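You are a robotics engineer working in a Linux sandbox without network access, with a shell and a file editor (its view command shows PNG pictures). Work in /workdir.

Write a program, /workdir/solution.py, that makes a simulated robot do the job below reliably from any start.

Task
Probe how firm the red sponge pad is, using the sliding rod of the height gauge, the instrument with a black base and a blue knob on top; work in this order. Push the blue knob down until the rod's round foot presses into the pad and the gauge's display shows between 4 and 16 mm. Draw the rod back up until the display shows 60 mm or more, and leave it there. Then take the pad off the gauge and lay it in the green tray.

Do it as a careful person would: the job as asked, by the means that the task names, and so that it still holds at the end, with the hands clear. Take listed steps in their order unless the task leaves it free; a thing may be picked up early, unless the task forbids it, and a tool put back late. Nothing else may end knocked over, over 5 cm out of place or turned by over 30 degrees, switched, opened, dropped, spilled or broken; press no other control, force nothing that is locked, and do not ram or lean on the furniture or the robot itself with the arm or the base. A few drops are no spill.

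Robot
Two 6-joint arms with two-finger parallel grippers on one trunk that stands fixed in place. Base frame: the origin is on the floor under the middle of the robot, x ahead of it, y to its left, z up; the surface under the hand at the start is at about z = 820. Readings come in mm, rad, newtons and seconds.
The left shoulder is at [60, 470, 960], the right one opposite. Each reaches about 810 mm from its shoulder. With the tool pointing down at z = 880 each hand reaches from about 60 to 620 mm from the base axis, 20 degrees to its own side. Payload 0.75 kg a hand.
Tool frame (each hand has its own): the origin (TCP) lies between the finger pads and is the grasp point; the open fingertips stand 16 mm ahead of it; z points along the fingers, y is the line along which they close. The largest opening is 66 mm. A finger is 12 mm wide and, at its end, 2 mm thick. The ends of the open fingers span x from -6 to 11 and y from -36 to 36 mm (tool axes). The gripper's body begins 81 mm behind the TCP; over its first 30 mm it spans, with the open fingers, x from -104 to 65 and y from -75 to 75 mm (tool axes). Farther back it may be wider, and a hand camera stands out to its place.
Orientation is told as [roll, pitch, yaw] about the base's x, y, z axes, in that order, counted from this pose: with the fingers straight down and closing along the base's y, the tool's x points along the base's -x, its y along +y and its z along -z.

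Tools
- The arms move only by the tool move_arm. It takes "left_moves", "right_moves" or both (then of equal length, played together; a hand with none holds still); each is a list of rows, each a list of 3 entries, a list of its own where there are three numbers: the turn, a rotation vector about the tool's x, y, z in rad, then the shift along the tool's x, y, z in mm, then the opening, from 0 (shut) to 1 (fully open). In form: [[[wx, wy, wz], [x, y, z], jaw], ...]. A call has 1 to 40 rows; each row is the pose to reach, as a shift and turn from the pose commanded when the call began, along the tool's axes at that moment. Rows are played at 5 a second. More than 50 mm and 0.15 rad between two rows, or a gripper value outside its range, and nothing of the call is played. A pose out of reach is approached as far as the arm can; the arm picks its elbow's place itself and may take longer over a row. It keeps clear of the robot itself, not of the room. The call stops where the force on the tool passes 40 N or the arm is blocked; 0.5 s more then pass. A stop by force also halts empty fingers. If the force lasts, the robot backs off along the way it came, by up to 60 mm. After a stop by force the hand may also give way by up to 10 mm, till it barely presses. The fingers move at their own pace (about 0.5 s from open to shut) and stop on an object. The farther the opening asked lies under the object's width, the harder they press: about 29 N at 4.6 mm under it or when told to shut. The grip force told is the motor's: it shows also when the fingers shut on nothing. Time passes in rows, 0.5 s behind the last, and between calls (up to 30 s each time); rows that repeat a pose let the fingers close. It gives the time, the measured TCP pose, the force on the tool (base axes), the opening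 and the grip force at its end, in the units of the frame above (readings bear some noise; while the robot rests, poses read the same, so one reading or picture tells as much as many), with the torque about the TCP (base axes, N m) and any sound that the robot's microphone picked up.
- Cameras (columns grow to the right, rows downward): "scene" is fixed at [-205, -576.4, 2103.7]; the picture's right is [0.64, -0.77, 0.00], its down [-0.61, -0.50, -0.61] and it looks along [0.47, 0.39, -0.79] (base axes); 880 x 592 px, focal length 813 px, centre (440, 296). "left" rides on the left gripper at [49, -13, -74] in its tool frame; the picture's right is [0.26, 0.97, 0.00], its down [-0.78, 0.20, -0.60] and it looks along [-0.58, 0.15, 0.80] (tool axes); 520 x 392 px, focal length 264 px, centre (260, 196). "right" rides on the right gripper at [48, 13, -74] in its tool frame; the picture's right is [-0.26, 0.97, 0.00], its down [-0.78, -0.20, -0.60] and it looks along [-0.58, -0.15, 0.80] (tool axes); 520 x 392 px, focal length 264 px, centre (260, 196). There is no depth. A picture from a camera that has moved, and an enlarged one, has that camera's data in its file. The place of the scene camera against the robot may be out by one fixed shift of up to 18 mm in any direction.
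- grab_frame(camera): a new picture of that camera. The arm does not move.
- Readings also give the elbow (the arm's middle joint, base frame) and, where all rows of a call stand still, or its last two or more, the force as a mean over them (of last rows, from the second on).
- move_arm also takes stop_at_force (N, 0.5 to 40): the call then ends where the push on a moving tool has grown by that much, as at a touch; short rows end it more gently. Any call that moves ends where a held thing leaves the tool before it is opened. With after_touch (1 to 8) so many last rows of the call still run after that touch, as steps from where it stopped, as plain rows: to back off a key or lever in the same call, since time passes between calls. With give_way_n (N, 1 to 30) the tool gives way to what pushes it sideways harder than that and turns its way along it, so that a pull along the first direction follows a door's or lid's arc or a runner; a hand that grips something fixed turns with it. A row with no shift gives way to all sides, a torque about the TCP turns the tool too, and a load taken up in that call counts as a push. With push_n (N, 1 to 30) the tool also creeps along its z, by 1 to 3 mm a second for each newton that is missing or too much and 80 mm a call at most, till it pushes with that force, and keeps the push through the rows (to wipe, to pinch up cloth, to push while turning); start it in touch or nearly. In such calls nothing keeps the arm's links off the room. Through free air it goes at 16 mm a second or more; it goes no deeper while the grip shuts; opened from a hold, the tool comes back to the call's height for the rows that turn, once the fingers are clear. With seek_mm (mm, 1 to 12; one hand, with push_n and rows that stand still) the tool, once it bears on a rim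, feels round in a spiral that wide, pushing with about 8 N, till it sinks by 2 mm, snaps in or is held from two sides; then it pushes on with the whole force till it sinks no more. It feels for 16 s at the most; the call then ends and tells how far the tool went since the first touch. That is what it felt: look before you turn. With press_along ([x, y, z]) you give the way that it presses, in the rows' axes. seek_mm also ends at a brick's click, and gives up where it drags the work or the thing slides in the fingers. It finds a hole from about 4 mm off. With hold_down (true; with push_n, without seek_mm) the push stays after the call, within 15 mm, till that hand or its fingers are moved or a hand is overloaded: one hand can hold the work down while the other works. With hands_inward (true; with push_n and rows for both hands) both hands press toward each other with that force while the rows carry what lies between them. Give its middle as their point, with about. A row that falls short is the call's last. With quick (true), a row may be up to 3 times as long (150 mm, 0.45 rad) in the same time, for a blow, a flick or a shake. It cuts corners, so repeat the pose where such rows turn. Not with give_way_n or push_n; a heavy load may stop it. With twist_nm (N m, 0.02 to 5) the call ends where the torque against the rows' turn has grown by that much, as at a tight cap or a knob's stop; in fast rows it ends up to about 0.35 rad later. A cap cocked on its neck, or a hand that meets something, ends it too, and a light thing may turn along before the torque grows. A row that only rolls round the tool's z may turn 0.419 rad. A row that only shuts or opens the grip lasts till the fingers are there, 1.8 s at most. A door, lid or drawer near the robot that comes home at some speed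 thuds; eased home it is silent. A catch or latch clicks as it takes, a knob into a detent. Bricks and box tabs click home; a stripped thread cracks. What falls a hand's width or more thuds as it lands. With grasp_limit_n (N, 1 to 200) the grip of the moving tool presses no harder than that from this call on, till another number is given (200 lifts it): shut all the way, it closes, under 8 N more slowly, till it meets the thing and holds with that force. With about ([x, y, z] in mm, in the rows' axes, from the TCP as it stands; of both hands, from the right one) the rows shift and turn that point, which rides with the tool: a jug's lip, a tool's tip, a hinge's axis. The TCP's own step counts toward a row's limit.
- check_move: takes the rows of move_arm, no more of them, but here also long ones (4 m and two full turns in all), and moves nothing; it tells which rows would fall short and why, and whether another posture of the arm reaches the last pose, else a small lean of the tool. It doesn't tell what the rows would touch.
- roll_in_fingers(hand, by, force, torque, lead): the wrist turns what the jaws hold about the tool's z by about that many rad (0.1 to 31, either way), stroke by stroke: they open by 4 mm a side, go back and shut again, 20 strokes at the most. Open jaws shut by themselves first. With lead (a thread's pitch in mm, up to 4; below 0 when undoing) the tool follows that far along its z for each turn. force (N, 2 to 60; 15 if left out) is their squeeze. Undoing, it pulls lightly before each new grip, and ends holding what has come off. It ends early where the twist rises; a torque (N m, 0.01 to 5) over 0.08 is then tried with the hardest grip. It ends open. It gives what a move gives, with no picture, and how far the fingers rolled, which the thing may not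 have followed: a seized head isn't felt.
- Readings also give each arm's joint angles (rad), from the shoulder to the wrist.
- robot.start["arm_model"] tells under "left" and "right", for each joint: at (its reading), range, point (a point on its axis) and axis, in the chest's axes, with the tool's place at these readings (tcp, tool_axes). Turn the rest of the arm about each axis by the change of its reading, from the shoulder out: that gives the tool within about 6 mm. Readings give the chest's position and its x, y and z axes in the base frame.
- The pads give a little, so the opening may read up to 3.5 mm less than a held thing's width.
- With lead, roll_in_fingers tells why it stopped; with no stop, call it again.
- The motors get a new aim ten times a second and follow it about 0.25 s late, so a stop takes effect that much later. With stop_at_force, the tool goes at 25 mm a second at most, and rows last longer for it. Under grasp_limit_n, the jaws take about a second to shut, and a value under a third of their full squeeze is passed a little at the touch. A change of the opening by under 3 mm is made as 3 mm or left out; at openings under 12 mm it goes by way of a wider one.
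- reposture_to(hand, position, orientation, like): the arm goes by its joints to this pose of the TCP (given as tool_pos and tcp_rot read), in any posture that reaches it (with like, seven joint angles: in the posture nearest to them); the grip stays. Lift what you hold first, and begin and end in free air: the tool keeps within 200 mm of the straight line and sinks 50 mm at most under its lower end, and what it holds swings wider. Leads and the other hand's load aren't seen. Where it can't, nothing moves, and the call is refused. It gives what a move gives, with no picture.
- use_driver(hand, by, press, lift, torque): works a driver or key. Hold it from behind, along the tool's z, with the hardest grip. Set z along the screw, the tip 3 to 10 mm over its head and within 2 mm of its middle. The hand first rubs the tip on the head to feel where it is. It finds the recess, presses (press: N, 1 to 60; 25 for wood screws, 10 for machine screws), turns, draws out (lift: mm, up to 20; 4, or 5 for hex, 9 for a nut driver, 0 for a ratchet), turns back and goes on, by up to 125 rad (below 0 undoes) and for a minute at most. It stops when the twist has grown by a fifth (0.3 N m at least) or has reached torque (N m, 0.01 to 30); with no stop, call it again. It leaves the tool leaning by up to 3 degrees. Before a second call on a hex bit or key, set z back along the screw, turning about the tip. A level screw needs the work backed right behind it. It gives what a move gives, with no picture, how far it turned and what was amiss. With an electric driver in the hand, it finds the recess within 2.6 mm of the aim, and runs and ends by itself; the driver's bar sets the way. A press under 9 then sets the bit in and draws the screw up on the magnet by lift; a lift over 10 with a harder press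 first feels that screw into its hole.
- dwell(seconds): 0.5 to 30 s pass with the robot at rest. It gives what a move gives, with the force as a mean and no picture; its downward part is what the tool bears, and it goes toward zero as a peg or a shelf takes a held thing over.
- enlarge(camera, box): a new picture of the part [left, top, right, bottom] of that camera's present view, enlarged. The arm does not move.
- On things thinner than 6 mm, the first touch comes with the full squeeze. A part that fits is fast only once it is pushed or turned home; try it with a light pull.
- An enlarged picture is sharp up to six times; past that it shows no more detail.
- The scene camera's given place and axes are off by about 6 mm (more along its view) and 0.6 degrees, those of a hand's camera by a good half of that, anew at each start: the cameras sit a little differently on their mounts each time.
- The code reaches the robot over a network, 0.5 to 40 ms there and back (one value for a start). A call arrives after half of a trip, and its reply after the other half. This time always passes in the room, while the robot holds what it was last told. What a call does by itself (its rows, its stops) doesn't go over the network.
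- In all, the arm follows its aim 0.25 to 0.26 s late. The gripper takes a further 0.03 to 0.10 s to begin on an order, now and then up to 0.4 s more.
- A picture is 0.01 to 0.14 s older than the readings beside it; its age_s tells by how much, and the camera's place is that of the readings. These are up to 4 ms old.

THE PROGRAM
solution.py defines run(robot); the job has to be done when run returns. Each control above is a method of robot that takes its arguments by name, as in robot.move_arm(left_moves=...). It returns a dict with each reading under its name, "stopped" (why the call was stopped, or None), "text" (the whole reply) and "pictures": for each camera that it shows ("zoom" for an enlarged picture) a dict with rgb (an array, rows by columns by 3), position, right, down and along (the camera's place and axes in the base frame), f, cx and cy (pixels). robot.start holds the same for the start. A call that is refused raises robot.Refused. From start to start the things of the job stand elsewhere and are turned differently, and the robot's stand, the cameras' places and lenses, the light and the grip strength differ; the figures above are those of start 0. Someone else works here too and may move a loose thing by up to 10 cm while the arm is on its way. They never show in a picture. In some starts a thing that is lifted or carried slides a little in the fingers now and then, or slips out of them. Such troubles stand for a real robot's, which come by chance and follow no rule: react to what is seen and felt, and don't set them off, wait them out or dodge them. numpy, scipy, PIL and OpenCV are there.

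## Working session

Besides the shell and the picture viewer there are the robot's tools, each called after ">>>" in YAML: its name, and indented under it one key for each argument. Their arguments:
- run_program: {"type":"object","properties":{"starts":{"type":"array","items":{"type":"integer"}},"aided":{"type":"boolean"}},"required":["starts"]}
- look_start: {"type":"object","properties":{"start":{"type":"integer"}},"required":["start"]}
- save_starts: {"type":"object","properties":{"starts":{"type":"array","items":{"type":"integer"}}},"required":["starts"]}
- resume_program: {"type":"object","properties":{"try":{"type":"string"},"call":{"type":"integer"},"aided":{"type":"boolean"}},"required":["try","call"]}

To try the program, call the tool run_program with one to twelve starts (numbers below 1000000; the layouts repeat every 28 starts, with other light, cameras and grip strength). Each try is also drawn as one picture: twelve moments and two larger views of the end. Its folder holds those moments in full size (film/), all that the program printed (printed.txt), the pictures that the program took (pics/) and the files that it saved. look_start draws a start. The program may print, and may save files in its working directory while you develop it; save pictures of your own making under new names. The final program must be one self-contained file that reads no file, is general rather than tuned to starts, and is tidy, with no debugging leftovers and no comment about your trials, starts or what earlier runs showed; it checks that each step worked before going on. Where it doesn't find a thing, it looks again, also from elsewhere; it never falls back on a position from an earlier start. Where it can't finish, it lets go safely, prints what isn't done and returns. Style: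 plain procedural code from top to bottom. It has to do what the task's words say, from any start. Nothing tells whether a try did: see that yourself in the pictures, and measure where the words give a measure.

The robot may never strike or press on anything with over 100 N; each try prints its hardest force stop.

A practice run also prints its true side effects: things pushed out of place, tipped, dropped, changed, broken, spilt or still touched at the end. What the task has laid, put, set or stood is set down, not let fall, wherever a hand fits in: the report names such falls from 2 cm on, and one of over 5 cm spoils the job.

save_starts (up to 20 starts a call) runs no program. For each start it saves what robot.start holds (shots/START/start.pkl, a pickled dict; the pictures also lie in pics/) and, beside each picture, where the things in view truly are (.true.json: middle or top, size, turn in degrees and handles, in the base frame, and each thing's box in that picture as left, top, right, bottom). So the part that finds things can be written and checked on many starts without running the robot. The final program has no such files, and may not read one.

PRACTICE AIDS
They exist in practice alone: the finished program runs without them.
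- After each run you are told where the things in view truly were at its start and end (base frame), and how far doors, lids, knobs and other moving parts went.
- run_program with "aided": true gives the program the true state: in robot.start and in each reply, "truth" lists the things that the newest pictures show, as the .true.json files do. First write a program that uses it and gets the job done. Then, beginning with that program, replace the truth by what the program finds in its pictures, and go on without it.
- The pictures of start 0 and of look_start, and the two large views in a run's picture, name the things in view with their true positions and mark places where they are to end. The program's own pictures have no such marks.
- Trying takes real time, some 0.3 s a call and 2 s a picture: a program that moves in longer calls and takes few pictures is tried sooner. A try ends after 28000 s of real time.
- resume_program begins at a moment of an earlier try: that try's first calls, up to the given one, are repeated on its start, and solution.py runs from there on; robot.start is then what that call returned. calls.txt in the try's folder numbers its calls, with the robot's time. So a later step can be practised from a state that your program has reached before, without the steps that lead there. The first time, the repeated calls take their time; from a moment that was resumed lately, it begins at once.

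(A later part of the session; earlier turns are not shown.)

```bash
cd /workdir && cat build.sh && wc -l src/*.py && cat src/a_head.py src/b_geom.py
```

```text
#!/bin/sh
cd /workdir
cat src/a_head.py src/a_digits.py src/b_geom.py src/c_vis.py src/d_ocr.py src/e_plan.py src/f_act.py > main.py
cp main.py solution.py
for f in "$@"; do cat $f >> solution.py; done
python3 -m pyflakes main.py 2>/dev/null; python3 -c "import solution"
   20 src/a_digits.py
   55 src/a_head.py
   75 src/b_geom.py
  220 src/c_vis.py
   51 src/d_ocr.py
  151 src/e_plan.py
  429 src/f_act.py
   61 src/z_debug.py
 1062 total
"""Probe the red sponge pad with the height gauge, then lay the pad in the green tray.

Lengths are in mm and angles in degrees. A pose is a pair (position, 3x3 matrix of axes).
The scene camera tells roughly where things are; the hands' own cameras guide the last stretch.
"""
import itertools
import re
from types import SimpleNamespace

import cv2
import numpy as np
from scipy.ndimage import map_coordinates
from scipy.optimize import least_squares
from scipy.spatial.transform import Rotation

TABLE_Z = 820.0
UP = np.array([0.0, 0.0, 1.0])

# The pad and the tray, each about its own middle. A box is its lowest and its highest corner.
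PAD = np.array([99.0, 67.0, 16.0])
TRAY = np.array([260.0, 190.0, 40.0])
TRAY_INSIDE, TRAY_FLOOR = np.array([122.0, 87.0]), 3.0
TRAY_BOXES = np.array([
    [[122, -95, -20], [130, 95, 20]], [[-130, -95, -20], [-122, 95, 20]],
    [[-130, 87, -20], [130, 95, 20]], [[-130, -95, -20], [130, -87, 20]]])

# The gauge, from the table under its rod, with x from the display to the column.
KNOB = np.array([28.0, 28.0, 17.0])
KNOB_AT_ZERO, ROD_TRAVEL = 259.3, 70.0
DISPLAY = np.array([-15.0, 0.0, 215.0])
PAD_SEAT = np.array([-20.0, 0.0, 48.0])
GAUGE_BOXES = np.array([
    [[-68, -80, 0], [122, 80, 40]], [[-30, -30, 100], [30, 30, 120]], [[-15, -36, 188], [15, 36, 242]],
    [[-14, -14, 120], [14, 14, 340]], [[15, -25, 40], [115, 25, 280]]])

# The robot. The fingers' outlines and the balls that fill half an open hand are in tool axes.
SHOULDERS = {'right': np.array([60.0, -470.0, 960.0]), 'left': np.array([60.0, 470.0, 960.0])}
ARM_LINK, WRIST_REACH = 303.0, 585.0
SLACK = 13.0  # a rise this small only takes the load off the fingertips
WRIST = np.array([0.0, 0.0, -200.0])
FINGERTIP = np.array([3.5, 0.0, 16.5])
FINGER_OUTLINES = np.array([
    [[15.4, -33, -5.7], [8.6, -33, 16.5], [-1.7, -33, 16.5], [-5.5, -33, -1.2]],
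    [[14.2, 33, 1.7], [8.8, 33, 16.6], [-1.6, 33, 16.7], [-3.3, 33, -4.0]]])
HAND_BALLS = np.array([
    [3.5, 33, 12, 5], [4, 35, -4, 9], [5, 38, -25, 12], [5, 42, -52, 16], [0, 55, -96, 22],
    [0, 15, -100, 35], [47, 13, -84, 20], [-55, 0, -106, 26], [-92, 10, -97, 14], [0, 0, -170, 45]])

# The pad is as wide as the open jaws, so it is pinched across a corner.
PINCH_DEPTH, PINCH_HEIGHT, PINCH_JAW = 29.0, -4.5, 0.5
# Places on the fingertips' way to a pinch, as distances behind it and above it.
HOVER, FIRST_LOOK, CLOSE_LOOKS, LAST_STRETCH = (95, 120), (62, 70), [(36, 42), (22, 22)], [(12, 8), (-2, 5)]
# Heights of the carried pad under the gauge's foot and elsewhere, and its way in front of the gauge.
UNDER_FOOT_Z, CARRY_Z = TABLE_Z + 76, TABLE_Z + 100
GATE = np.array([-140.0, 0.0, CARRY_Z - TABLE_Z])

# ---------------------------------------------------------------- geometry

def unit(v):
    return np.asarray(v, float) / np.linalg.norm(v)


def turn(axis, degrees):
    return Rotation.from_euler(axis, degrees, degrees=True).as_matrix()


def heading(v):
    return np.degrees(np.arctan2(v[1], v[0]))


def pointing(azimuth, dip):
    """Axes of a tool that points to the azimuth, dip degrees below level, camera underneath."""
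    return turn('z', azimuth) @ turn('y', dip + 90)


def placed(pose, points):
    """Points given in the pose's own frame, in the base frame."""
    return pose[0] + np.asarray(points, float) @ pose[1].T


def local(pose, points):
    """Points given in the base frame, in the pose's own frame."""
    return (points - pose[0]) @ pose[1]


def is_level(pose):
    return pose[1][2, 2] > np.cos(np.radians(12))


def is_same_place(pose, other):
    """Whether two poses of a thing whose ends are alike agree."""
    return np.linalg.norm(pose[0] - other[0]) < 8 and abs(pose[1][:, 0] @ other[1][:, 1]) < 0.08


def project(cam, points):
    d = np.asarray(points, float) - cam['position']
    uv = np.stack([d @ cam['right'], d @ cam['down']], -1) / np.maximum(d @ cam['along'], 1)[..., None]
    return uv * cam['f'] + [cam['cx'], cam['cy']]


def rays(cam, uv):
    xy = (np.asarray(uv, float) - [cam['cx'], cam['cy']]) / cam['f']
    return cam['along'] + xy @ np.array([cam['right'], cam['down']])


def cast(cam, uv, z):
    """The points at height z that the pixels show."""
    d = rays(cam, uv)
    return cam['position'] + d * (z - cam['position'][2]) / d[..., 2:]


def within_reach(point):
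    return min(np.linalg.norm(point - shoulder) for shoulder in SHOULDERS.values()) < 830


def rounded_block(size, corner, edge=0.0):
    """Points that span a block with rounded corners and edges."""
    points = []
    for signs in itertools.product((1, -1), repeat=3):
        for a, b in itertools.product(np.linspace(0, np.pi / 2, 7), np.linspace(0, np.pi / 2, 3)):
            r = corner - edge + edge * np.cos(b)
            bulge = [r * np.cos(a), r * np.sin(a), edge * np.sin(b)]
            points.append((size / 2 - [corner, corner, edge] + bulge) * signs)
    return np.unique(np.round(points, 3), axis=0)


PAD_SHAPE = rounded_block(PAD, 6, 1.5)
TRAY_SHAPE = rounded_block(TRAY, 14)
KNOB_SHAPE = rounded_block(KNOB, KNOB[0] / 2)
```

```bash
cd /workdir && cat src/e_plan.py
```

```text
# ---------------------------------------------------------------- choosing where the hand goes

def support_z(job, point):
    """Height of what a thing at that point would lie on."""
    low, high = GAUGE_BOXES[0]
    on_gauge = local(job.gauge, point)[:2]
    if np.all((on_gauge > low[:2]) & (on_gauge < high[:2])):
        return TABLE_Z + high[2]
    return TABLE_Z + TRAY_FLOOR * np.all(np.abs(local(job.tray, point)[:2]) < TRAY_INSIDE)


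def room_in_tray(job, centres, axes):
    """Least distance from the tray's walls of a pad at each of the centres."""
    half = np.abs(PAD_SHAPE @ axes.T @ job.tray[1]).max(0)[:2]
    return (TRAY_INSIDE - half - np.abs(local(job.tray, centres)[..., :2])).min(-1)


def clearance(job, tool, above):
    """Least distance of the open hand from the parts of gauge and tray that rise over that height.

    The table counts too, except for the ends of the fingers.
    """
    balls = np.vstack([HAND_BALLS, HAND_BALLS * [1, -1, 1, 1]])
    centres = tool[0][..., None, :] + balls[:, :3] @ tool[1].T
    gaps = [(centres[..., 2] - balls[:, 3] - TABLE_Z)[..., balls[:, 2] < -40].min(-1)]
    for pose, boxes in ((job.gauge, GAUGE_BOXES), (job.tray, TRAY_BOXES)):
        points = local(pose, centres)
        for low, high in boxes[pose[0][2] + boxes[:, 1, 2] > above]:
            beyond = np.maximum(0, np.maximum(low - points, points - high))
            gaps.append((np.linalg.norm(beyond, axis=-1) - balls[:, 3]).min(-1))
    return np.min(gaps, axis=0)


def strain(hand, tool):
    """A cost for the arm's posture; huge where it is out of reach or the wrist may wind up.

    The wrist winds up to its stops where the tool passes through the forearm's line or over it.
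    """
    arm = placed(tool, WRIST) - SHOULDERS[hand]
    length, azimuth = np.linalg.norm(arm, axis=-1), np.radians(heading(arm.T))
    slope = np.arccos(np.minimum(1, length / 2 / ARM_LINK)) - np.arcsin(arm[..., 2] / length)
    x, y, z = tool[1][:, 2]
    ahead, aside = x * np.cos(azimuth) + y * np.sin(azimuth), y * np.cos(azimuth) - x * np.sin(azimuth)
    bend = np.hypot(aside, np.maximum(0, -z * np.cos(slope) - ahead * np.sin(slope)))
    askew = np.abs((heading(tool[1][:, 1]) - 90 - np.degrees(azimuth) + 180) % 360 - 180)
    cost = 0.1 * np.maximum(0, length - 530) + 10 * (askew / 60) ** 2 + 60 * np.maximum(0, 0.35 - bend)
    return np.where((length > 200) & (length < WRIST_REACH) & (askew < 100) & (bend > 0.18), cost, 1000)


def passable(hand, poses):
    """Whether the arm can follow straight moves through all these poses."""
    for (start, axes), (end, end_axes) in zip(poses, poses[1:]):
        spin = Rotation.from_matrix(axes.T @ end_axes).as_rotvec()
        for part in np.linspace(0.1, 1, 12):
            tool = start + part * (end - start), axes @ Rotation.from_rotvec(part * spin).as_matrix()
            if strain(hand, tool) > 500:
                return False
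    return True


def pinch_pose(pad, pinch, back=0.0, up=0.0):
    """Pose of the tool for a pinch: its fingertips' place, azimuth and dip in the pad's frame."""
    tip, azimuth, dip = pinch
    axes = pad[1] @ pointing(azimuth, dip)
    return placed(pad, tip) - axes @ FINGERTIP - back * unit(np.cross(axes[:, 1], UP)) + up * UP, axes


def choose_pinch(job, pad, hands):
    """The room there is, the hand and the pinch for the best way to take the pad by a corner."""
    underside = placed(pad, PAD_SHAPE)[:, 2].min()
    options = []
    for hand, corner, dip in itertools.product(hands, itertools.product((1, -1), repeat=2), range(20, 91, 5)):
        tip = np.r_[corner * (PAD[:2] / 2 - PINCH_DEPTH / np.sqrt(2)), PINCH_HEIGHT]
        pinch = tip, heading(-np.array(corner)), dip
        tool, hover = pinch_pose(pad, pinch), pinch_pose(pad, pinch, *HOVER)
        slope = np.degrees(np.arcsin(np.clip(-tool[1][2, 2], -1, 1)))
        gaps = [clearance(job, pinch_pose(pad, pinch, *at), underside + 8)
                for at in [FIRST_LOOK, *CLOSE_LOOKS, *LAST_STRETCH, (0, 0), (20, 30)]]
        if slope > 34 and gaps[0] > 5 and passable(hand, [job.home[hand], hover, tool]):
            room = min(gaps)
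            cost = strain(hand, tool) - 2 * min(room, 15) + 200 * (room < 0) + 0.3 * abs(dip - 50)
            options.append((cost + 20 * hands.index(hand), room, hand, pinch))
    if not options:
        raise Trouble('the pad is out of reach')
    return min(options, key=lambda option: option[0])[1:]


def is_at_gauge(job, pose):
    return np.linalg.norm((pose[0] - job.gauge[0])[:2]) < 130


def at_carry_height(job, pose):
    return np.r_[pose[0][:2], UNDER_FOOT_Z if is_at_gauge(job, pose) else CARRY_Z], pose[1]


def choose_spot(job, hand, pinch, centres, room_at):
    """The best of these centres for the pinched pad, as its pose and the pinch there, or None."""
    tip, azimuth, dip = pinch
    outward = heading(centres.mean(0) - SHOULDERS[hand])
    best, best_cost = None, 500
    for swing, steeper in itertools.product(range(-50, 51, 10), range(-10, 21, 5)):
        if not 38 < dip + steeper <= 90:
            continue
        axes = turn('z', outward + swing - azimuth)
        tool = pinch_pose((centres, axes), (tip, azimuth, dip + steeper))
        room, gap = room_at(centres, axes), clearance(job, tool, TABLE_Z + 10)
        cost = strain(hand, tool) - np.minimum(room, 35) - np.minimum(gap, 20) - 0.05 * room + 0.4 * abs(steeper)
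        cost[(room < 15) | (gap < 8)] = 1000
        k = np.argmin(cost)
        hover = pinch_pose(at_carry_height(job, (centres[k] + job.offset[hand], axes)), pinch)
        if cost[k] < best_cost and passable(hand, [tool_pose(job, hand), hover, (tool[0][k], tool[1])]):
            best, best_cost = ((centres[k], axes), (tip, azimuth, dip + steeper)), cost[k]
    return best


def spot_in_tray(job, hand, pinch):
    height = TRAY_FLOOR + (PAD[2] - TRAY[2]) / 2
    centres = placed(job.tray, [[x, y, height] for x in range(-72, 73, 6) for y in range(-40, 41, 5)])
    return choose_spot(job, hand, pinch, centres, lambda at, axes: room_in_tray(job, at, axes))


def spot_on_table(job, hand, pinch):
    """A place between gauge and tray where the other hand can take the pad over."""
    other = SHOULDERS['left' if hand == 'right' else 'right']
    centres = np.linspace(placed(job.gauge, GATE), job.tray[0], 40) * [1, 1, 0] + (TABLE_Z + PAD[2] / 2) * UP

    def room_at(at, _):
        from_tray = np.linalg.norm(np.maximum(0, np.abs(local(job.tray, at)) - TRAY / 2), axis=1)
        from_gauge = np.linalg.norm((at - job.gauge[0])[:, :2], axis=1)
        return np.min([from_tray - 100, from_gauge - 140, 700 - np.linalg.norm(at - other, axis=1)], axis=0)

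    return choose_spot(job, hand, pinch, centres, room_at)


def spot_on_gauge(job, hand, pinch):
    """The pad's seat under the foot, with the pad turned so that the hand stays in front."""
    tip, azimuth, dip = pinch
    options = [((placed(job.gauge, PAD_SEAT), job.gauge[1] @ turn('z', yaw)), (tip, azimuth, min(dip, 50)))
               for yaw in range(0, 360, 90) if np.cos(np.radians(yaw + azimuth)) > 0]
    best = min(options, key=lambda spot: strain(hand, pinch_pose(*spot)))
    return best if strain(hand, pinch_pose(*best)) < 500 else None


def before_gauge(job, hand, pinch, axes):
    """The pose by way of which the held pad goes into the gauge and out, turned to ease the wrist."""
    def cost(pad):
        tool = pinch_pose((pad[0] + job.offset[hand], pad[1]), pinch)
        return strain(hand, tool) + 1000 * (not passable(hand, [tool_pose(job, hand), tool]))

    return min([(placed(job.gauge, GATE), turn('z', yaw) @ axes) for yaw in range(-30, 31, 10)], key=cost)
```

```bash
cd /workdir && cat src/f_act.py
```

```text
# ---------------------------------------------------------------- moving and looking

def tool_pose(job, hand):
    tilt = Rotation.from_euler('xyz', job.readings[hand + '_tcp_rot']).as_matrix()
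    return np.array(job.readings[hand + '_tool_pos'], float), tilt @ turn('y', 180)


def play(job, hand, rows, **options):
    """One call of move_arm. A stop is trouble, unless it only doubts a hold that is still there."""
    reply = job.robot.move_arm(**{hand + '_moves': rows}, **options)
    job.readings.update(reply)
    if reply['stopped'] and 'held thing left' not in reply['stopped']:
        raise Trouble(f"the {hand} arm {reply['stopped']}")
    if reply['stopped'] and job.holder == hand:
        check_hold(job)


def move(job, hand, pose, step=40.0, rest=0):
    """One straight move by as much as the hand reads away from the pose."""
    tool = tool_pose(job, hand)
    shift, spin = local(tool, pose[0]), Rotation.from_matrix(tool[1].T @ pose[1]).as_rotvec()
    count = int(np.clip(np.ceil(max(np.linalg.norm(shift) / step, np.linalg.norm(spin) / 0.14)), 1, 35))
    rows = [[(spin * k / count).tolist(), (shift * k / count).tolist(), job.jaw[hand]] for k in range(1, count + 1)]
    play(job, hand, rows + rows[-1:] * rest)


def off_by(job, hand, pose):
    return np.linalg.norm(tool_pose(job, hand)[0] - pose[0])


def settle(job, hand, pose, within, step=40.0):
    """Moves again while the soft joints leave the hand off the pose."""
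    for _ in range(4):
        move(job, hand, pose, step)
        if off_by(job, hand, pose) < within:
            return
    if off_by(job, hand, pose) > within + 12:
        raise Trouble(f'the {hand} arm falls short')


def touch_down(job, hand):
    """Lowers the hand till it bears lightly on what is just under it."""
    for _ in range(3):
        before = tool_pose(job, hand)
        play(job, hand, [[[0, 0, 0], [0, 0, 0], job.jaw[hand]]] * 6, push_n=3, press_along=(-UP @ before[1]).tolist())
        if off_by(job, hand, before) < 10:
            return


def shift_hand(job, hand, by, step=40.0, rest=0):
    position, axes = tool_pose(job, hand)
    move(job, hand, (position + by, axes), step, rest)


def set_jaw(job, hand, opening):
    job.jaw[hand] = opening
    shift_hand(job, hand, np.zeros(3), rest=3)


def park(job, hand):
    """Brings the arm back to where it began, by its joints if a straight move leaves it wound up."""
    if off_by(job, hand, job.home[hand]) > 40:
        move(job, hand, job.home[hand])
    start = job.robot.start
    joints = start[hand + '_joint angles']
    if np.abs(np.subtract(job.readings[hand + '_joint angles'], joints)).max() > 0.7:
        job.readings.update(job.robot.reposture_to(
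            hand=hand, position=start[hand + '_tool_pos'], orientation=start[hand + '_tcp_rot'], like=joints))


def let_go(job, hand):
    """Opens the hand, lifts it off what it was at, and draws it back."""
    if job.jaw[hand] < 1:
        set_jaw(job, hand, 1.0)
    if off_by(job, hand, job.home[hand]) > 40:
        position, axes = tool_pose(job, hand)
        settle(job, hand, (position + 28 * UP, axes), 10, step=15)
        shift_hand(job, hand, -100 * axes[:, 2])


def hand_picture(job, hand):
    """A picture of the hand's camera, placed rightly against the fingers."""
    pic = job.robot.grab_frame(camera=hand)['pictures'][hand]
    cam, tool = job.cameras[hand], tool_pose(job, hand)
    axes = {axis: tool[1] @ cam[axis] for axis in ('right', 'down', 'along')}
    return {**pic, **axes, 'position': placed(tool, cam['position']), 'rise': 30.0}


def scene_picture(job):
    return {**job.robot.grab_frame(camera='scene')['pictures']['scene'], 'rise': 0.1}


def aim_camera(job, hand, eye, target):
    """Brings the hand's camera to the eye, looking between the fingertips at the target."""
    sight = unit(target - eye)
    axes = pointing(heading(sight), 30 - np.degrees(np.arcsin(sight[2])))
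    move(job, hand, (eye - axes @ job.cameras[hand]['position'], axes))


def calibrate(job, hand):
    """Finds the place of the hand's camera; tries another background if the fingers show badly."""
    pic = job.robot.start['pictures'][hand]
    results = [calibrate_camera(pic, tool_pose(job, hand), hand)]
    while results[-1][1] < 0.7 and len(results) < 3:
        shift_hand(job, hand, np.array([30, -0.15 * SHOULDERS[hand][1], 0]), rest=2)
        pic = job.robot.grab_frame(camera=hand)['pictures'][hand]
        results.append(calibrate_camera(pic, tool_pose(job, hand), hand))
    job.cameras[hand] = max(results, key=lambda result: result[1])[0]
    park(job, hand)


def search(job, name, find):
    """Looks for a thing with the scene camera, then with the arms aside, then with their cameras."""
    found = find(scene_picture(job))
    if found is None:
        for hand, (position, axes) in job.home.items():
            move(job, hand, (position + [-60, 0.3 * position[1], 60], axes))
        found = find(scene_picture(job))
        for hand in job.home:
            park(job, hand)
    for hand, ahead in itertools.product(job.home, (150, 0)):
        if found is None:
            position = job.home[hand][0]
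            eye = position * [1, 0.6, 1] + [-40, 0, 120]
            aim_camera(job, hand, eye, np.array([position[0] + 100 + ahead, 0.2 * position[1], TABLE_Z + ahead]))
            found = find(hand_picture(job, hand))
            park(job, hand)
    if found is None:
        raise Trouble(f'the {name} is not to be seen')
    return found


def find_tray(pic):
    return find_lying(pic, 'green', TRAY_SHAPE, TABLE_Z + TRAY[2] / 2)


def find_pad(job, pic):
    pad = find_lying(pic, 'red', PAD_SHAPE, TABLE_Z + 28)
    return pad and (find_lying(pic, 'red', PAD_SHAPE, support_z(job, pad[0]) + PAD[2] / 2) or pad)


def survey(job):
    """With the hands parked, finds gauge, tray and pad anew; returns the pad's pose."""
    for hand in job.home:
        park(job, hand)
    pic = scene_picture(job)
    job.gauge = (find_gauge(pic, job.reading) or job.gauge
                 or search(job, 'height gauge', lambda other: find_gauge(other, job.reading)))
    job.tray = find_tray(pic) or search(job, 'green tray', find_tray)
    return find_pad(job, pic) or search(job, 'red pad', lambda other: find_pad(job, other))


# ---------------------------------------------------------------- working the gauge

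def read_display(job):
    """Reads the display with the left hand's camera, from one viewpoint after another."""
    display = placed(job.gauge, DISPLAY)
    for eye in (None, [-250, 190, 45], [-200, 170, 90], [-190, 190, 20]):
        if eye is not None:
            aim_camera(job, 'left', placed(job.gauge, DISPLAY + eye), display)
        elif off_by(job, 'left', job.home['left']) < 100:
            continue
        cam = job.cameras['left']
        middle = project(cam, local(tool_pose(job, 'left'), display))
        for zoom in (4, 6, 2.5):
            half = np.array(cam['rgb'].shape[1::-1]) / 2 / zoom
            box = np.r_[middle - half, middle + half].round().astype(int).tolist()
            value = display_value(job.robot.enlarge(camera='left', box=box)['pictures']['zoom'], job.gauge)
            if value is not None and value <= ROD_TRAVEL + 1:
                job.reading = value
                return value
    raise Trouble('the display can not be read')


def holds_knob(job):
    return job.jaw['right'] == 0 and abs(job.readings['right_grip_width'] - KNOB[0]) < 8


def grip_knob(job):
    """Takes the knob from the front, steering by the right hand's camera."""
    axes = job.gauge[1] @ pointing(-8, 22)
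    seen = placed(job.gauge, (KNOB_AT_ZERO + job.reading) * UP)
    knob = seen + job.offset['right']
    for back in (90, 55, 28):
        settle(job, 'right', (knob - back * axes[:, 2], axes), back / 6)
        knob = refine_knob(hand_picture(job, 'right'), knob)
        if knob is None:
            raise Trouble('the knob is not where it was seen')
    settle(job, 'right', (knob - 2 * axes[:, 0], axes), 2.5, step=15)
    set_jaw(job, 'right', 0.0)
    if not holds_knob(job):
        raise Trouble('the fingers missed the knob')
    job.offset['right'] = (knob - seen) * [1, 1, 0]


def slide_knob(job, by):
    """Moves the held knob up or down and returns what the display shows then."""
    shift_hand(job, 'right', by * UP, step=10, rest=1)
    if not holds_knob(job):
        raise Trouble('the knob slipped out of the fingers')
    return read_display(job)


def slide_rod(job, low, high):
    """Moves the held knob till the display shows a value between low and high."""
    for _ in range(6):
        if low <= job.reading <= high or low <= slide_knob(job, (low + high) / 2 - job.reading) <= high:
            return
    raise Trouble(f'the display stays at {job.reading} mm')


def press_pad(job):
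    """Presses the foot well into the pad. Tells whether the pad was felt to hold the rod back."""
    read_display(job)
    grip_knob(job)
    slide_rod(job, PAD[2] + 1, PAD[2] + 7)
    for _ in range(6):
        before = job.reading
        if slide_knob(job, -8) < 13.5:
            break
    if not 4 < job.reading < 15.5:
        raise Trouble(f'the display shows {job.reading} mm with the rod pressed down')
    print(f'Rod pressed down: the display shows {job.reading:.1f} mm.')
    return before - job.reading < 4


def raise_rod(job):
    """Leaves the rod drawn up, and checks that it stays there untouched."""
    if holds_knob(job) or read_display(job) < 62:
        if not holds_knob(job):
            grip_knob(job)
        slide_rod(job, 64.5, 69)
        let_go(job, 'right')
        if read_display(job) < 62:
            raise Trouble(f'the rod sank back to {job.reading} mm')
    print(f'Rod drawn up: the display shows {job.reading:.1f} mm.')


# ---------------------------------------------------------------- handling the pad

def as_it_rests(job, seen, pad):
    """The pad's pose by the scene camera, set right for the slope and height that a hand's camera saw."""
    axes = seen[1] if is_level(pad) else pad[1]
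    half = (PAD_SHAPE @ axes[2]).max()
    supports = TABLE_Z + np.array([TRAY_FLOOR * (support_z(job, seen[0]) == TABLE_Z + TRAY_FLOOR), TRAY[2]])
    z = supports[np.argmin(np.abs(supports + half - pad[0][2]))] + half
    scene = job.robot.start['pictures']['scene']
    return cast(scene, project(scene, seen[0]), z), axes


def approach_pad(job, seen, hands):
    """Goes to where a hand's camera has a clear view of the corner to be pinched.

    Returns the hand, the pinch, and the pad's pose by the scene camera and by that hand's.
    """
    resting = seen
    room, hand, pinch = choose_pinch(job, resting, hands)
    for _ in range(4):
        pad = resting[0] + job.offset[hand], resting[1]
        move(job, hand, pinch_pose(pad, pinch, *HOVER))
        settle(job, hand, pinch_pose(pad, pinch, *FIRST_LOOK), 12)
        pad, share = refine_pad(hand_picture(job, hand), pad, roughly=True)
        if share < 0.5:
            job.offset[hand] = np.zeros(3)
            raise Trouble('the pad is not where it was seen')
        resting = as_it_rests(job, seen, pad)
        surprise = np.linalg.norm((pad[0] - resting[0] - job.offset[hand])[:2])
        if surprise > 20 and not is_same_place(survey(job), seen):
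            raise Trouble('the pad has moved')
        job.offset[hand] = pad[0] - resting[0]
        tried_hand, (_, azimuth, dip) = hand, pinch
        room, hand, pinch = choose_pinch(job, resting, hands)
        if room < -4:
            raise Trouble('there is no room for the fingers at the pad')
        if surprise <= 20 and hand == tried_hand and pinch[1] == azimuth and abs(pinch[2] - dip) <= 15:
            return hand, pinch, resting, pad
        park(job, tried_hand)
    raise Trouble('the pad shows differently from each side')


def pinch_pad(job, hand, pinch, pad):
    """Runs the open fingers up to a corner of the pad and closes them low down. Returns the pad's pose."""
    for at in CLOSE_LOOKS:
        move(job, hand, pinch_pose(pad, pinch, *at), step=15)
        nearer, share = refine_pad(hand_picture(job, hand), pad)
        if share < 0.2 or share > 0.7 and np.linalg.norm(nearer[0] - pad[0]) > 12:
            raise Trouble('the pad has moved')
        if share > 0.7:
            pad = nearer
    for at in LAST_STRETCH:
        move(job, hand, pinch_pose(pad, pinch, *at), step=10)
    if is_level(pad):
        touch_down(job, hand)
    else:
        move(job, hand, pinch_pose(pad, pinch, LAST_STRETCH[-1][0], 0), step=10)
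    for opening in ((1 + PINCH_JAW) / 2, PINCH_JAW):
        set_jaw(job, hand, opening)
    job.holder, job.laid = hand, False
    check_hold(job)
    return pad


def check_hold(job):
    """Sees that there is red between the fingertips."""
    pic = hand_picture(job, job.holder)
    gap = placed(tool_pose(job, job.holder), FINGERTIP + list(itertools.product((-3, 3), (-9, 9), (-4, 0))))
    region = filled(pic['rgb'].shape[:2], project(pic, gap)) > 0
    if colour_of(pic['rgb'], 'red')[0][region].mean() < 0.3:
        job.holder = None
        raise Trouble('the pad is not in the fingers')


def bring_pad(job, pad, pinch, within):
    """Brings the held pad to a pose given as the scene camera would see it."""
    hand = job.holder
    settle(job, hand, pinch_pose((pad[0] + job.offset[hand], pad[1]), pinch), within, step=25)
    check_hold(job)


def shift_pad(job, seen, spot_for, hands):
    """Takes the pad and lays it on the spot chosen for it, or where the other hand can go on."""
    hand, pinch, resting, pad = approach_pad(job, seen, hands)
    job.offset[hand] = pinch_pad(job, hand, pinch, pad)[0] - resting[0]
    level = turn('z', heading(resting[1][:, 0]))
    backward = level @ turn('z', pinch[1]) @ [-20, 0, 0] * is_at_gauge(job, resting)
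    bring_pad(job, at_carry_height(job, (resting[0] + backward, level)), pinch, 6)
    if is_at_gauge(job, resting) or spot_for is spot_on_gauge:
        bring_pad(job, before_gauge(job, hand, pinch, level), pinch, 10)

    planned_for = None
    for _ in range(5):
        job.tray = find_tray(scene_picture(job)) or job.tray
        if planned_for is not None and is_same_place(job.tray, planned_for):
            break
        planned_for = job.tray
        spot = spot_for(job, hand, pinch) or spot_on_table(job, hand, pinch)
        if spot is None:
            raise Trouble('there is no place within reach for the pad')
        bring_pad(job, at_carry_height(job, spot[0]), pinch, 8)

    (centre, axes), pinch = spot
    for up, within in ((28, 8), (10, 6)):
        bring_pad(job, (centre + up * UP, axes), pinch, within)
    touch_down(job, hand)
    job.holder, job.laid = None, True
    shift_hand(job, hand, SLACK * UP)
    let_go(job, hand)


def set_down(job):
    """Lowers a pad that is still held onto what is under it."""
    hand, job.holder = job.holder, None
    if hand:
        position, axes = tool_pose(job, hand)
        tip = placed((position, axes), FINGERTIP) - job.offset[hand]
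        support = max(support_z(job, tip + ahead * axes[:, 2]) for ahead in (0, 50))
        settle(job, hand, (position + UP * min(0, support + 15 - tip[2]), axes), 6, step=15)
        touch_down(job, hand)


# ---------------------------------------------------------------- the job

def lies_under_foot(job, pad):
    return np.linalg.norm((pad[0] - placed(job.gauge, PAD_SEAT))[:2]) < 30


def probe_pad(job):
    """Presses the rod into the pad, after putting the pad back if it is not under the foot."""
    pad = survey(job)
    if not lies_under_foot(job, pad):
        print('The pad is not under the foot; putting it back.')
        raise_rod(job)
        shift_pad(job, survey(job), spot_on_gauge, ['right', 'left'])
        if not lies_under_foot(job, survey(job)):
            raise Trouble('the pad is not under the foot')
    if not press_pad(job):
        raise_rod(job)
        if not lies_under_foot(job, survey(job)):
            raise Trouble('the foot came down beside the pad')


def stow_pad(job):
    """Lays the pad in the tray, by way of the table if one hand can't reach both."""
    for _ in range(3):
        pad = survey(job)
        if job.laid and room_in_tray(job, *pad) > -4:
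            print('The pad lies in the tray.')
            return
        hands = sorted(SHOULDERS, key=lambda hand: np.linalg.norm(job.tray[0] - SHOULDERS[hand]))
        shift_pad(job, pad, spot_in_tray, hands)
    raise Trouble('the pad does not lie in the tray')


def withdraw(job):
    """Sets down what is held, lets go and parks both hands, as far as they will go."""
    moves = [(set_down, [])] + [(action, [hand]) for hand in job.home for action in (let_go, park)]
    for action, arguments in moves:
        try:
            action(job, *arguments)
        except (Trouble, job.robot.Refused) as trouble:
            print(f'While withdrawing: {trouble}.')


def run(robot):
    job = SimpleNamespace(
        robot=robot, readings=dict(robot.start), cameras={}, gauge=None, tray=None,
        jaw={hand: 1.0 for hand in SHOULDERS}, offset={hand: np.zeros(3) for hand in SHOULDERS},
        reading=ROD_TRAVEL, holder=None, laid=False)
    job.home = {hand: tool_pose(job, hand) for hand in SHOULDERS}
    for hand in SHOULDERS:
        calibrate(job, hand)

    steps = [('press the rod into the pad', probe_pad), ('draw the rod back up', raise_rod),
             ('lay the pad in the tray', stow_pad), ('see that the rod is still up', raise_rod)]
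    for number, (name, step) in enumerate(steps):
        for _ in range(5):
            try:
                step(job)
                break
            except (Trouble, robot.Refused) as trouble:
                print(f'Trying to {name}: {trouble}.')
                withdraw(job)
        else:
            print('Not done: ' + '; '.join(name for name, _ in steps[number:]) + '.')
            return
    for hand in SHOULDERS:
        park(job, hand)
    print('Done.')
```

```bash
cd /workdir && cat src/c_vis.py src/d_ocr.py; cut -c1-150 src/a_digits.py
```

```text
# ---------------------------------------------------------------- finding things in a picture

def sample(image, uv):
    return map_coordinates(image, [uv[..., 1] - 0.5, uv[..., 0] - 0.5], order=1, mode='nearest')


def colour_of(rgb, colour, near=None, part=None):
    """Mask of the pixels of that colour, and an image that steps sharply at their border.

    With the mask of a region, a pixel has to reach that part of the colour's purity in there.
    """
    r, g, b = cv2.GaussianBlur(np.float32(rgb), (0, 0), 0.8).transpose(2, 0, 1)
    if colour == 'red':
        purity, least, image = (r - np.maximum(g, b) - np.abs(g - b)) / (r + 25), 0.15, r - 0.6 * (g + b)
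    elif colour == 'green':
        purity, least, image = (g - np.maximum(r, b)) / (g + 25), 0.15, g - np.maximum(r, b)
    else:
        purity, least, image = (b - np.maximum(r, g)) / (b + 25), 0.2, b - r
    if near is not None and np.any(purity * near > least):
        least = part * np.median(purity[purity * near > least])
        purity = cv2.GaussianBlur(purity, (0, 0), 1.2)
    return purity > least, image


def blobs(mask):
    """Outlines of the mask's patches, the largest first."""
    found = cv2.findContours(np.uint8(mask), cv2.RETR_EXTERNAL, cv2.CHAIN_APPROX_NONE)[0]
    return [c[:, 0] + 0.5 for c in sorted(found, key=cv2.contourArea, reverse=True) if len(c) >= 16]


def area(outline):
    return cv2.contourArea(np.float32(outline[:, :2]))


def silhouette(uv):
    return uv[cv2.convexHull(np.float32(uv), returnPoints=False)[:, 0]]


def filled(shape, uv):
    return cv2.fillConvexPoly(np.zeros(shape, np.float32), np.int32(np.round(silhouette(uv))), 1)


def steepest(image, points, normals, steps):
    """The points moved along their normals to where the image rises, and by how much it does."""
    profile = sample(image, points[:, None] + steps[None, :, None] * normals[:, None])
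    weight = np.clip(np.gradient(profile, axis=1), 0, None) ** 2
    offset = weight @ steps / (weight.sum(1) + 1e-9)
    return points + normals * offset[:, None], profile[:, -1] - profile[:, 0]


def fine_outline(outlines, image):
    """Some hundred points of the outlines, to a part of a pixel, none from the picture's border."""
    points = []
    for outline in outlines:
        along = np.roll(outline, -4, 0) - np.roll(outline, 4, 0)
        normals = along[:, ::-1] * [-1, 1] / (np.linalg.norm(along, axis=1)[:, None] + 1e-9)
        normals *= np.sign(((outline - outline.mean(0)) * normals).sum())
        inside = np.all((outline > 2) & (outline < np.array(image.shape[::-1]) - 2), axis=1)
        points.append(steepest(-image, outline, normals, np.arange(-4, 2.6, 0.25))[0][inside])
    points = np.vstack(points)
    return points[::len(points) // 300 + 1]


def outside_by(uv, outline):
    """How far each point of the outline lies outside the silhouette of uv."""
    hull = silhouette(uv)
    sides = np.roll(hull, -1, 0) - hull
    normals = sides[:, ::-1] * [1, -1] / (np.linalg.norm(sides, axis=1)[:, None] + 1e-9)
    return (outline @ normals.T - (hull * normals).sum(1)).max(1)


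def fit_shape(cam, outline, shape, pose, rise=100.0, tilt=5.0):
    """The pose, near the given one, in which the shape's silhouette follows the outline.

    rise and tilt say how far it may leave the given height and slope. Returns that pose
    and the share of the outline that it explains.
    """
    def changed(x):
        return pose[0] + x[:3], pose[1] @ Rotation.from_rotvec(x[3:], degrees=True).as_matrix()

    def gaps(x):
        return outside_by(project(cam, placed(changed(x), shape)), outline)

    def misfit(x, scale):
        gap = gaps(x)
        softened = scale * np.sign(gap) * np.sqrt(np.log1p((gap / scale) ** 2))
        return np.r_[softened * np.where(gap > 0, 1.4, 1), x[2] / rise, x[3:5] / tilt, x[5] / 200]

    x = np.zeros(6)
    if len(outline) < 10:
        return pose, 0.0
    for scale in (5, 1):
        x = least_squares(misfit, x, args=(scale,), max_nfev=60).x
    gap = gaps(x)
    return changed(x), np.mean(np.abs(gap) < 1.5) - np.mean(gap > 3)


def find_lying(pic, colour, shape, z):
    """Pose of the coloured thing within reach that lies about level at height z, or None."""
    mask, image = colour_of(pic['rgb'], colour)
    length, width = np.ptp(shape, axis=0)[:2]
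    patches = []
    for outline in blobs(mask):
        points = cast(pic, outline, z)
        cover = area(points) / length / width
        if 0.04 < cover < 2 and within_reach(points.mean(0)):
            patches.append((outline, points.mean(0), cover))
    best, best_share = None, 0.35
    for middle in [middle for _, middle, cover in patches if cover > 0.25]:
        parts = [outline for outline, at, _ in patches if np.linalg.norm(at - middle) < 0.7 * length]
        (x, y), _, angle = cv2.minAreaRect(np.float32(cast(pic, np.vstack(parts), z)[:, :2]))
        for yaw in angle + np.arange(0, 180, 45):
            guess = np.array([x, y, z]), turn('z', yaw)
            pose, share = fit_shape(pic, fine_outline(parts, image), shape, guess, pic['rise'], 0.05)
            if share > best_share:
                best, best_share = (np.r_[pose[0][:2], z], pose[1]), share
    return best


def match_knob(pic, mask, knob, within):
    """The best match for the knob's silhouette near where that point shows: its score and place."""
    middle = project(pic, knob)
    rim = project(pic, knob + KNOB_SHAPE) - middle
    n = int(np.abs(rim).max() * 1.3) + 2
    inner = filled((2 * n + 1, 2 * n + 1), rim + n)
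    outer = filled(inner.shape, 1.3 * rim + n) - inner
    scores = cv2.filter2D(np.float32(mask), -1, inner / inner.sum() - outer / outer.sum())
    depth = (knob - pic['position']) @ pic['along']
    v, u = np.indices(scores.shape) + 0.5
    scores[np.hypot(u - middle[0], v - middle[1]) > within * pic['f'] / depth] = -1
    k = np.argmax(scores)
    return scores.flat[k], pic['position'] + depth * rays(pic, [u.flat[k], v.flat[k]])


def find_gauge(pic, reading):
    """Pose of the gauge, known by a blue knob with a line of lit text under it, or None."""
    z = TABLE_Z + KNOB_AT_ZERO + reading
    mask = colour_of(pic['rgb'], 'blue')[0]
    lit = colour_of(pic['rgb'], 'green')[0] & (pic['rgb'][..., 1] > 70)
    lit = cast(pic, np.argwhere(lit)[:, ::-1] + 0.5, TABLE_Z + DISPLAY[2])[:, :2]
    best, best_score = None, 0.45
    for outline in blobs(mask):
        points = cast(pic, outline, z)
        if not (0.5 < area(points) / KNOB[0] ** 2 < 3 and within_reach(points.mean(0))):
            continue
        score, knob = match_knob(pic, mask, points.mean(0), KNOB[0] / 2)
        text = lit[np.linalg.norm(lit - knob[:2], axis=1) < 55]
        if score > best_score and len(text) > 12:
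            spread, directions = np.linalg.eigh(np.cov(text.T))
            if 10 ** 2 < spread[1] < 22 ** 2 and spread[0] < spread[1] / 2:
                back = directions[:, 0] * np.sign(directions[:, 0] @ (knob - pic['position'])[:2])
                best, best_score = (np.r_[knob[:2], TABLE_Z], turn('z', heading(back))), score
    return best


def refine_knob(pic, knob):
    """Where a hand's picture shows the knob that is expected near that point, or None."""
    mask, image = colour_of(pic['rgb'], 'blue')
    guesses = [pic['position'] + (knob - pic['position']) * k for k in (0.8, 0.9, 1, 1.1, 1.25)]
    score, knob = max((match_knob(pic, mask, guess, 50) for guess in guesses), key=lambda m: m[0])
    outlines = blobs(mask * filled(mask.shape, project(pic, knob + 1.3 * KNOB_SHAPE)))
    if score < 0.4 or not outlines:
        return None
    pose, share = fit_shape(pic, fine_outline(outlines[:1], image), KNOB_SHAPE, (knob, np.eye(3)))
    return pose[0] if share > 0.6 else knob


def refine_pad(pic, pad, roughly=False):
    """Pose of the pad that a hand's picture shows near the given one, and how well it fits.

    Its shaded sides are pale on the table and it is mirrored in the gauge, so several bounds for red are tried.
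    """
    expected = silhouette(project(pic, placed(pad, PAD_SHAPE)))
    slack = (70 if roughly else 10) * pic['f'] / np.linalg.norm(pad[0] - pic['position'])
    fits = [(pad, 0.0)]
    for part in (0.22, 0.35, 0.5, 0.65):
        mask, image = colour_of(pic['rgb'], 'red', filled(pic['rgb'].shape[:2], expected), part)
        parts = [outline for outline in blobs(mask) if area(outline) > 0.06 * area(expected)
                 and outside_by(expected, outline.mean(0)[None])[0] < slack]
        if sum(map(area, parts)) < 0.25 * area(expected):
            continue
        guesses = [pad]
        if roughly:
            middle = (parts[0].min(0) + parts[0].max(0)) / 2
            centre = pic['position'] + (pad[0] - pic['position']) @ pic['along'] * rays(pic, middle)
            slopes = [np.eye(3)] + [turn(axis, angle) for axis in 'xy' for angle in (-25, 25)]
            guesses = [(centre, pad[1] @ slope) for slope in slopes]
        fits += [fit_shape(pic, fine_outline(parts, image), PAD_SHAPE, guess) for guess in guesses]
    return max(fits, key=lambda fit: fit[1] + fit[0][1][:, 2] @ pad[1][:, 2])


def calibrate_camera(pic, tool, hand):
    """A hand camera's place in tool axes, set right by how the open fingers show, and how surely."""
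    cam = {**pic, **{axis: pic[axis] @ tool[1] for axis in ('right', 'down', 'along')},
           'position': local(tool, pic['position'])}
    grey = cv2.GaussianBlur(np.float32(pic['rgb']).mean(2), (0, 0), 0.6)
    grey /= np.percentile(grey, 75) + 1e-6
    points, normals = [], []
    for corners in FINGER_OUTLINES * [1, 1 if hand == 'right' else -1, 1]:
        uv = project(cam, corners)
        for k in range(3):
            normal = unit(uv[k + 1] - uv[k])[::-1] * [1, -1]
            normals += [normal * np.sign(normal @ (uv[k:k + 2].mean(0) - uv.mean(0)))] * 10
            points += [corners[k] + s * (corners[k + 1] - corners[k]) for s in np.linspace(0.15, 0.85, 10)]
    points, normals = np.array(points), np.array(normals)

    shifts = np.array(list(itertools.product(np.arange(-9, 9.1, 0.75), repeat=3)))
    uv = project(cam, points - shifts[:, None])
    contrast = np.clip(sample(grey, uv + 2 * normals) - sample(grey, uv - 2 * normals), -0.4, 0.4)
    shift = shifts[np.argmax(contrast.mean(1))]
    edges, step = steepest(grey, project(cam, points - shift), normals, np.arange(-4, 4.1, 0.25))
    clear = step > 0.25

    def misfit(s):
        return np.r_[((project(cam, points - s) - edges) * normals).sum(1)[clear], 0.1 * s]

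    cam['position'] = cam['position'] + least_squares(misfit, shift, loss='soft_l1', f_scale=0.4).x
    return cam, clear.mean()


# ---------------------------------------------------------------- reading the display

def glyphs_in(ink, level):
    """The characters of a level line of text, each cut out tightly, from left to right."""
    marked = ink > level
    ends = np.flatnonzero(np.diff(np.r_[0, marked.any(0), 0])).reshape(-1, 2)
    cuts = []
    for left, right in ends:
        rows = np.flatnonzero(marked[:, left:right].any(1))
        cuts.append(ink[rows[0]:rows[-1] + 1, left:right])
    return cuts


def character(glyph, line_height):
    """The digit, point or m that the glyph is, or a question mark."""
    if len(glyph) < 0.4 * line_height:
        return '.'
    if glyph.shape[1] > len(glyph) and len(glyph) < 0.9 * line_height:
        return 'm'
    small = cv2.resize(glyph, DIGITS.shape[:0:-1], interpolation=cv2.INTER_AREA)
    likeness = [np.corrcoef(small.ravel(), digit.ravel())[0, 1] for digit in DIGITS]
    return str(np.argmax(likeness)) if max(likeness) > 0.75 else '?'


def display_lines(pic, gauge):
    """Brightness in each green window near the gauge's display, as if seen from straight ahead."""
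    side, up = np.meshgrid(np.arange(90, -90, -0.25), np.arange(70, -70, -0.25))
    uv = project(pic, placed(gauge, DISPLAY + np.stack([0 * side, side, up], -1)))
    front = cv2.remap(pic['rgb'], np.float32(uv - 0.5), None, cv2.INTER_LINEAR)
    bright = cv2.GaussianBlur(np.float32(front).mean(2), (0, 0), 0.6)
    for window in blobs(colour_of(front, 'green')[0])[:3]:
        middle, size, angle = cv2.minAreaRect(np.float32(window))
        if max(size) > 160 and min(size) > 30:
            level = cv2.getRotationMatrix2D(middle, (angle + 45) % 90 - 45, 1)
            line = cv2.getRectSubPix(cv2.warpAffine(bright, level, bright.shape[::-1]),
                                     (int(max(size) * 0.96), int(max(size) * 0.25)), middle)
            dark, light = np.percentile(line, [20, 97])
            yield (line - dark) / (light - dark + 1e-6)


def display_value(pic, gauge):
    """The number that the gauge's display shows in the picture, or None."""
    votes = []
    for ink in display_lines(pic, gauge):
        for level in (0.45, 0.55, 0.65, 0.75):
            glyphs = glyphs_in(ink, level)
            text = ''.join(character(glyph, max(map(len, glyphs))) for glyph in glyphs)
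            votes += re.findall(r'^(\d\d?\.\d\d)mm?$', text)
    return float(max(votes, key=votes.count)) if votes else None

# The display's digits 0 to 9, in four shades.
DIGIT_ROWS = """
    .-+##+-. .-+##-.. .-+##+-. .-+##+-. ....+#+. -######- ..++#+-. +######+ .-+##++. .-+##+-.
    -+#####- -+###-.. -######- -######- ...+##+. +##++++- .+#####- +######+ -##++##- -######-
    -#+--+#+ +++##-.. +#+--+#+ +#+--+#+ ..-###+. +#+..... -##--++- .-.--+#+ +#+..+#+ +#+--+#+
    +#+..-#+ -.-##-.. ---..-#+ ---..+#+ ..+#+#+. +#+..... +#+..... ....-#+- +#+..+#+ ##-..+#+
    ##-..-## ..-##-.. .....+#+ ...--+#- .-#+-#+. +#++#+-. +#++++-. ....+#-. -##--+#- ##-..+##
    ##-..-## ..-##-.. ....+##- ..-###+. .++.-#+. +######- #######- ...-#+.. .+####+. +#+--###
    ##-..-## ..-##-.. ..-+##-. ..-+##+- -#-.-#+. +++--+#+ ##+--+#+ ...##-.. -+#++##- -#######
    ##-..-#+ ..-##-.. .-+#+-.. ....-+#+ ##--+#+- .....-## ##-..-## ..-#+... +#+..+#+ .-++--#+
    +#-..+#+ ..-##-.. .+#+-... -+-..-## ######## --...-## +#+..-## ..+#+... ##-..-## .....+#+
    +#+--+#- ..-##-.. +##----- +#+..+## ---++#+- +#+--+#+ +#+--+#+ .-##-... +#+..+#+ -+-.-##-
    -#####+. +++###++ #######+ +######+ ....-#+. +######- -######- .-##-... +##++##+ +#####+.
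    .-+##+-. ++##+##+ ++##+#++ .++##++. ....-#+. .++#++-. .-+##+-. .-#+.... .-+##+-. .+###+-."""
DIGITS = np.reshape(['.-+#'.index(shade) for shade in ''.join(DIGIT_ROWS.split())], (12, 10, 8)).swapaxes(0, 1)


class Trouble(Exception):
    """A step did not work out."""
```

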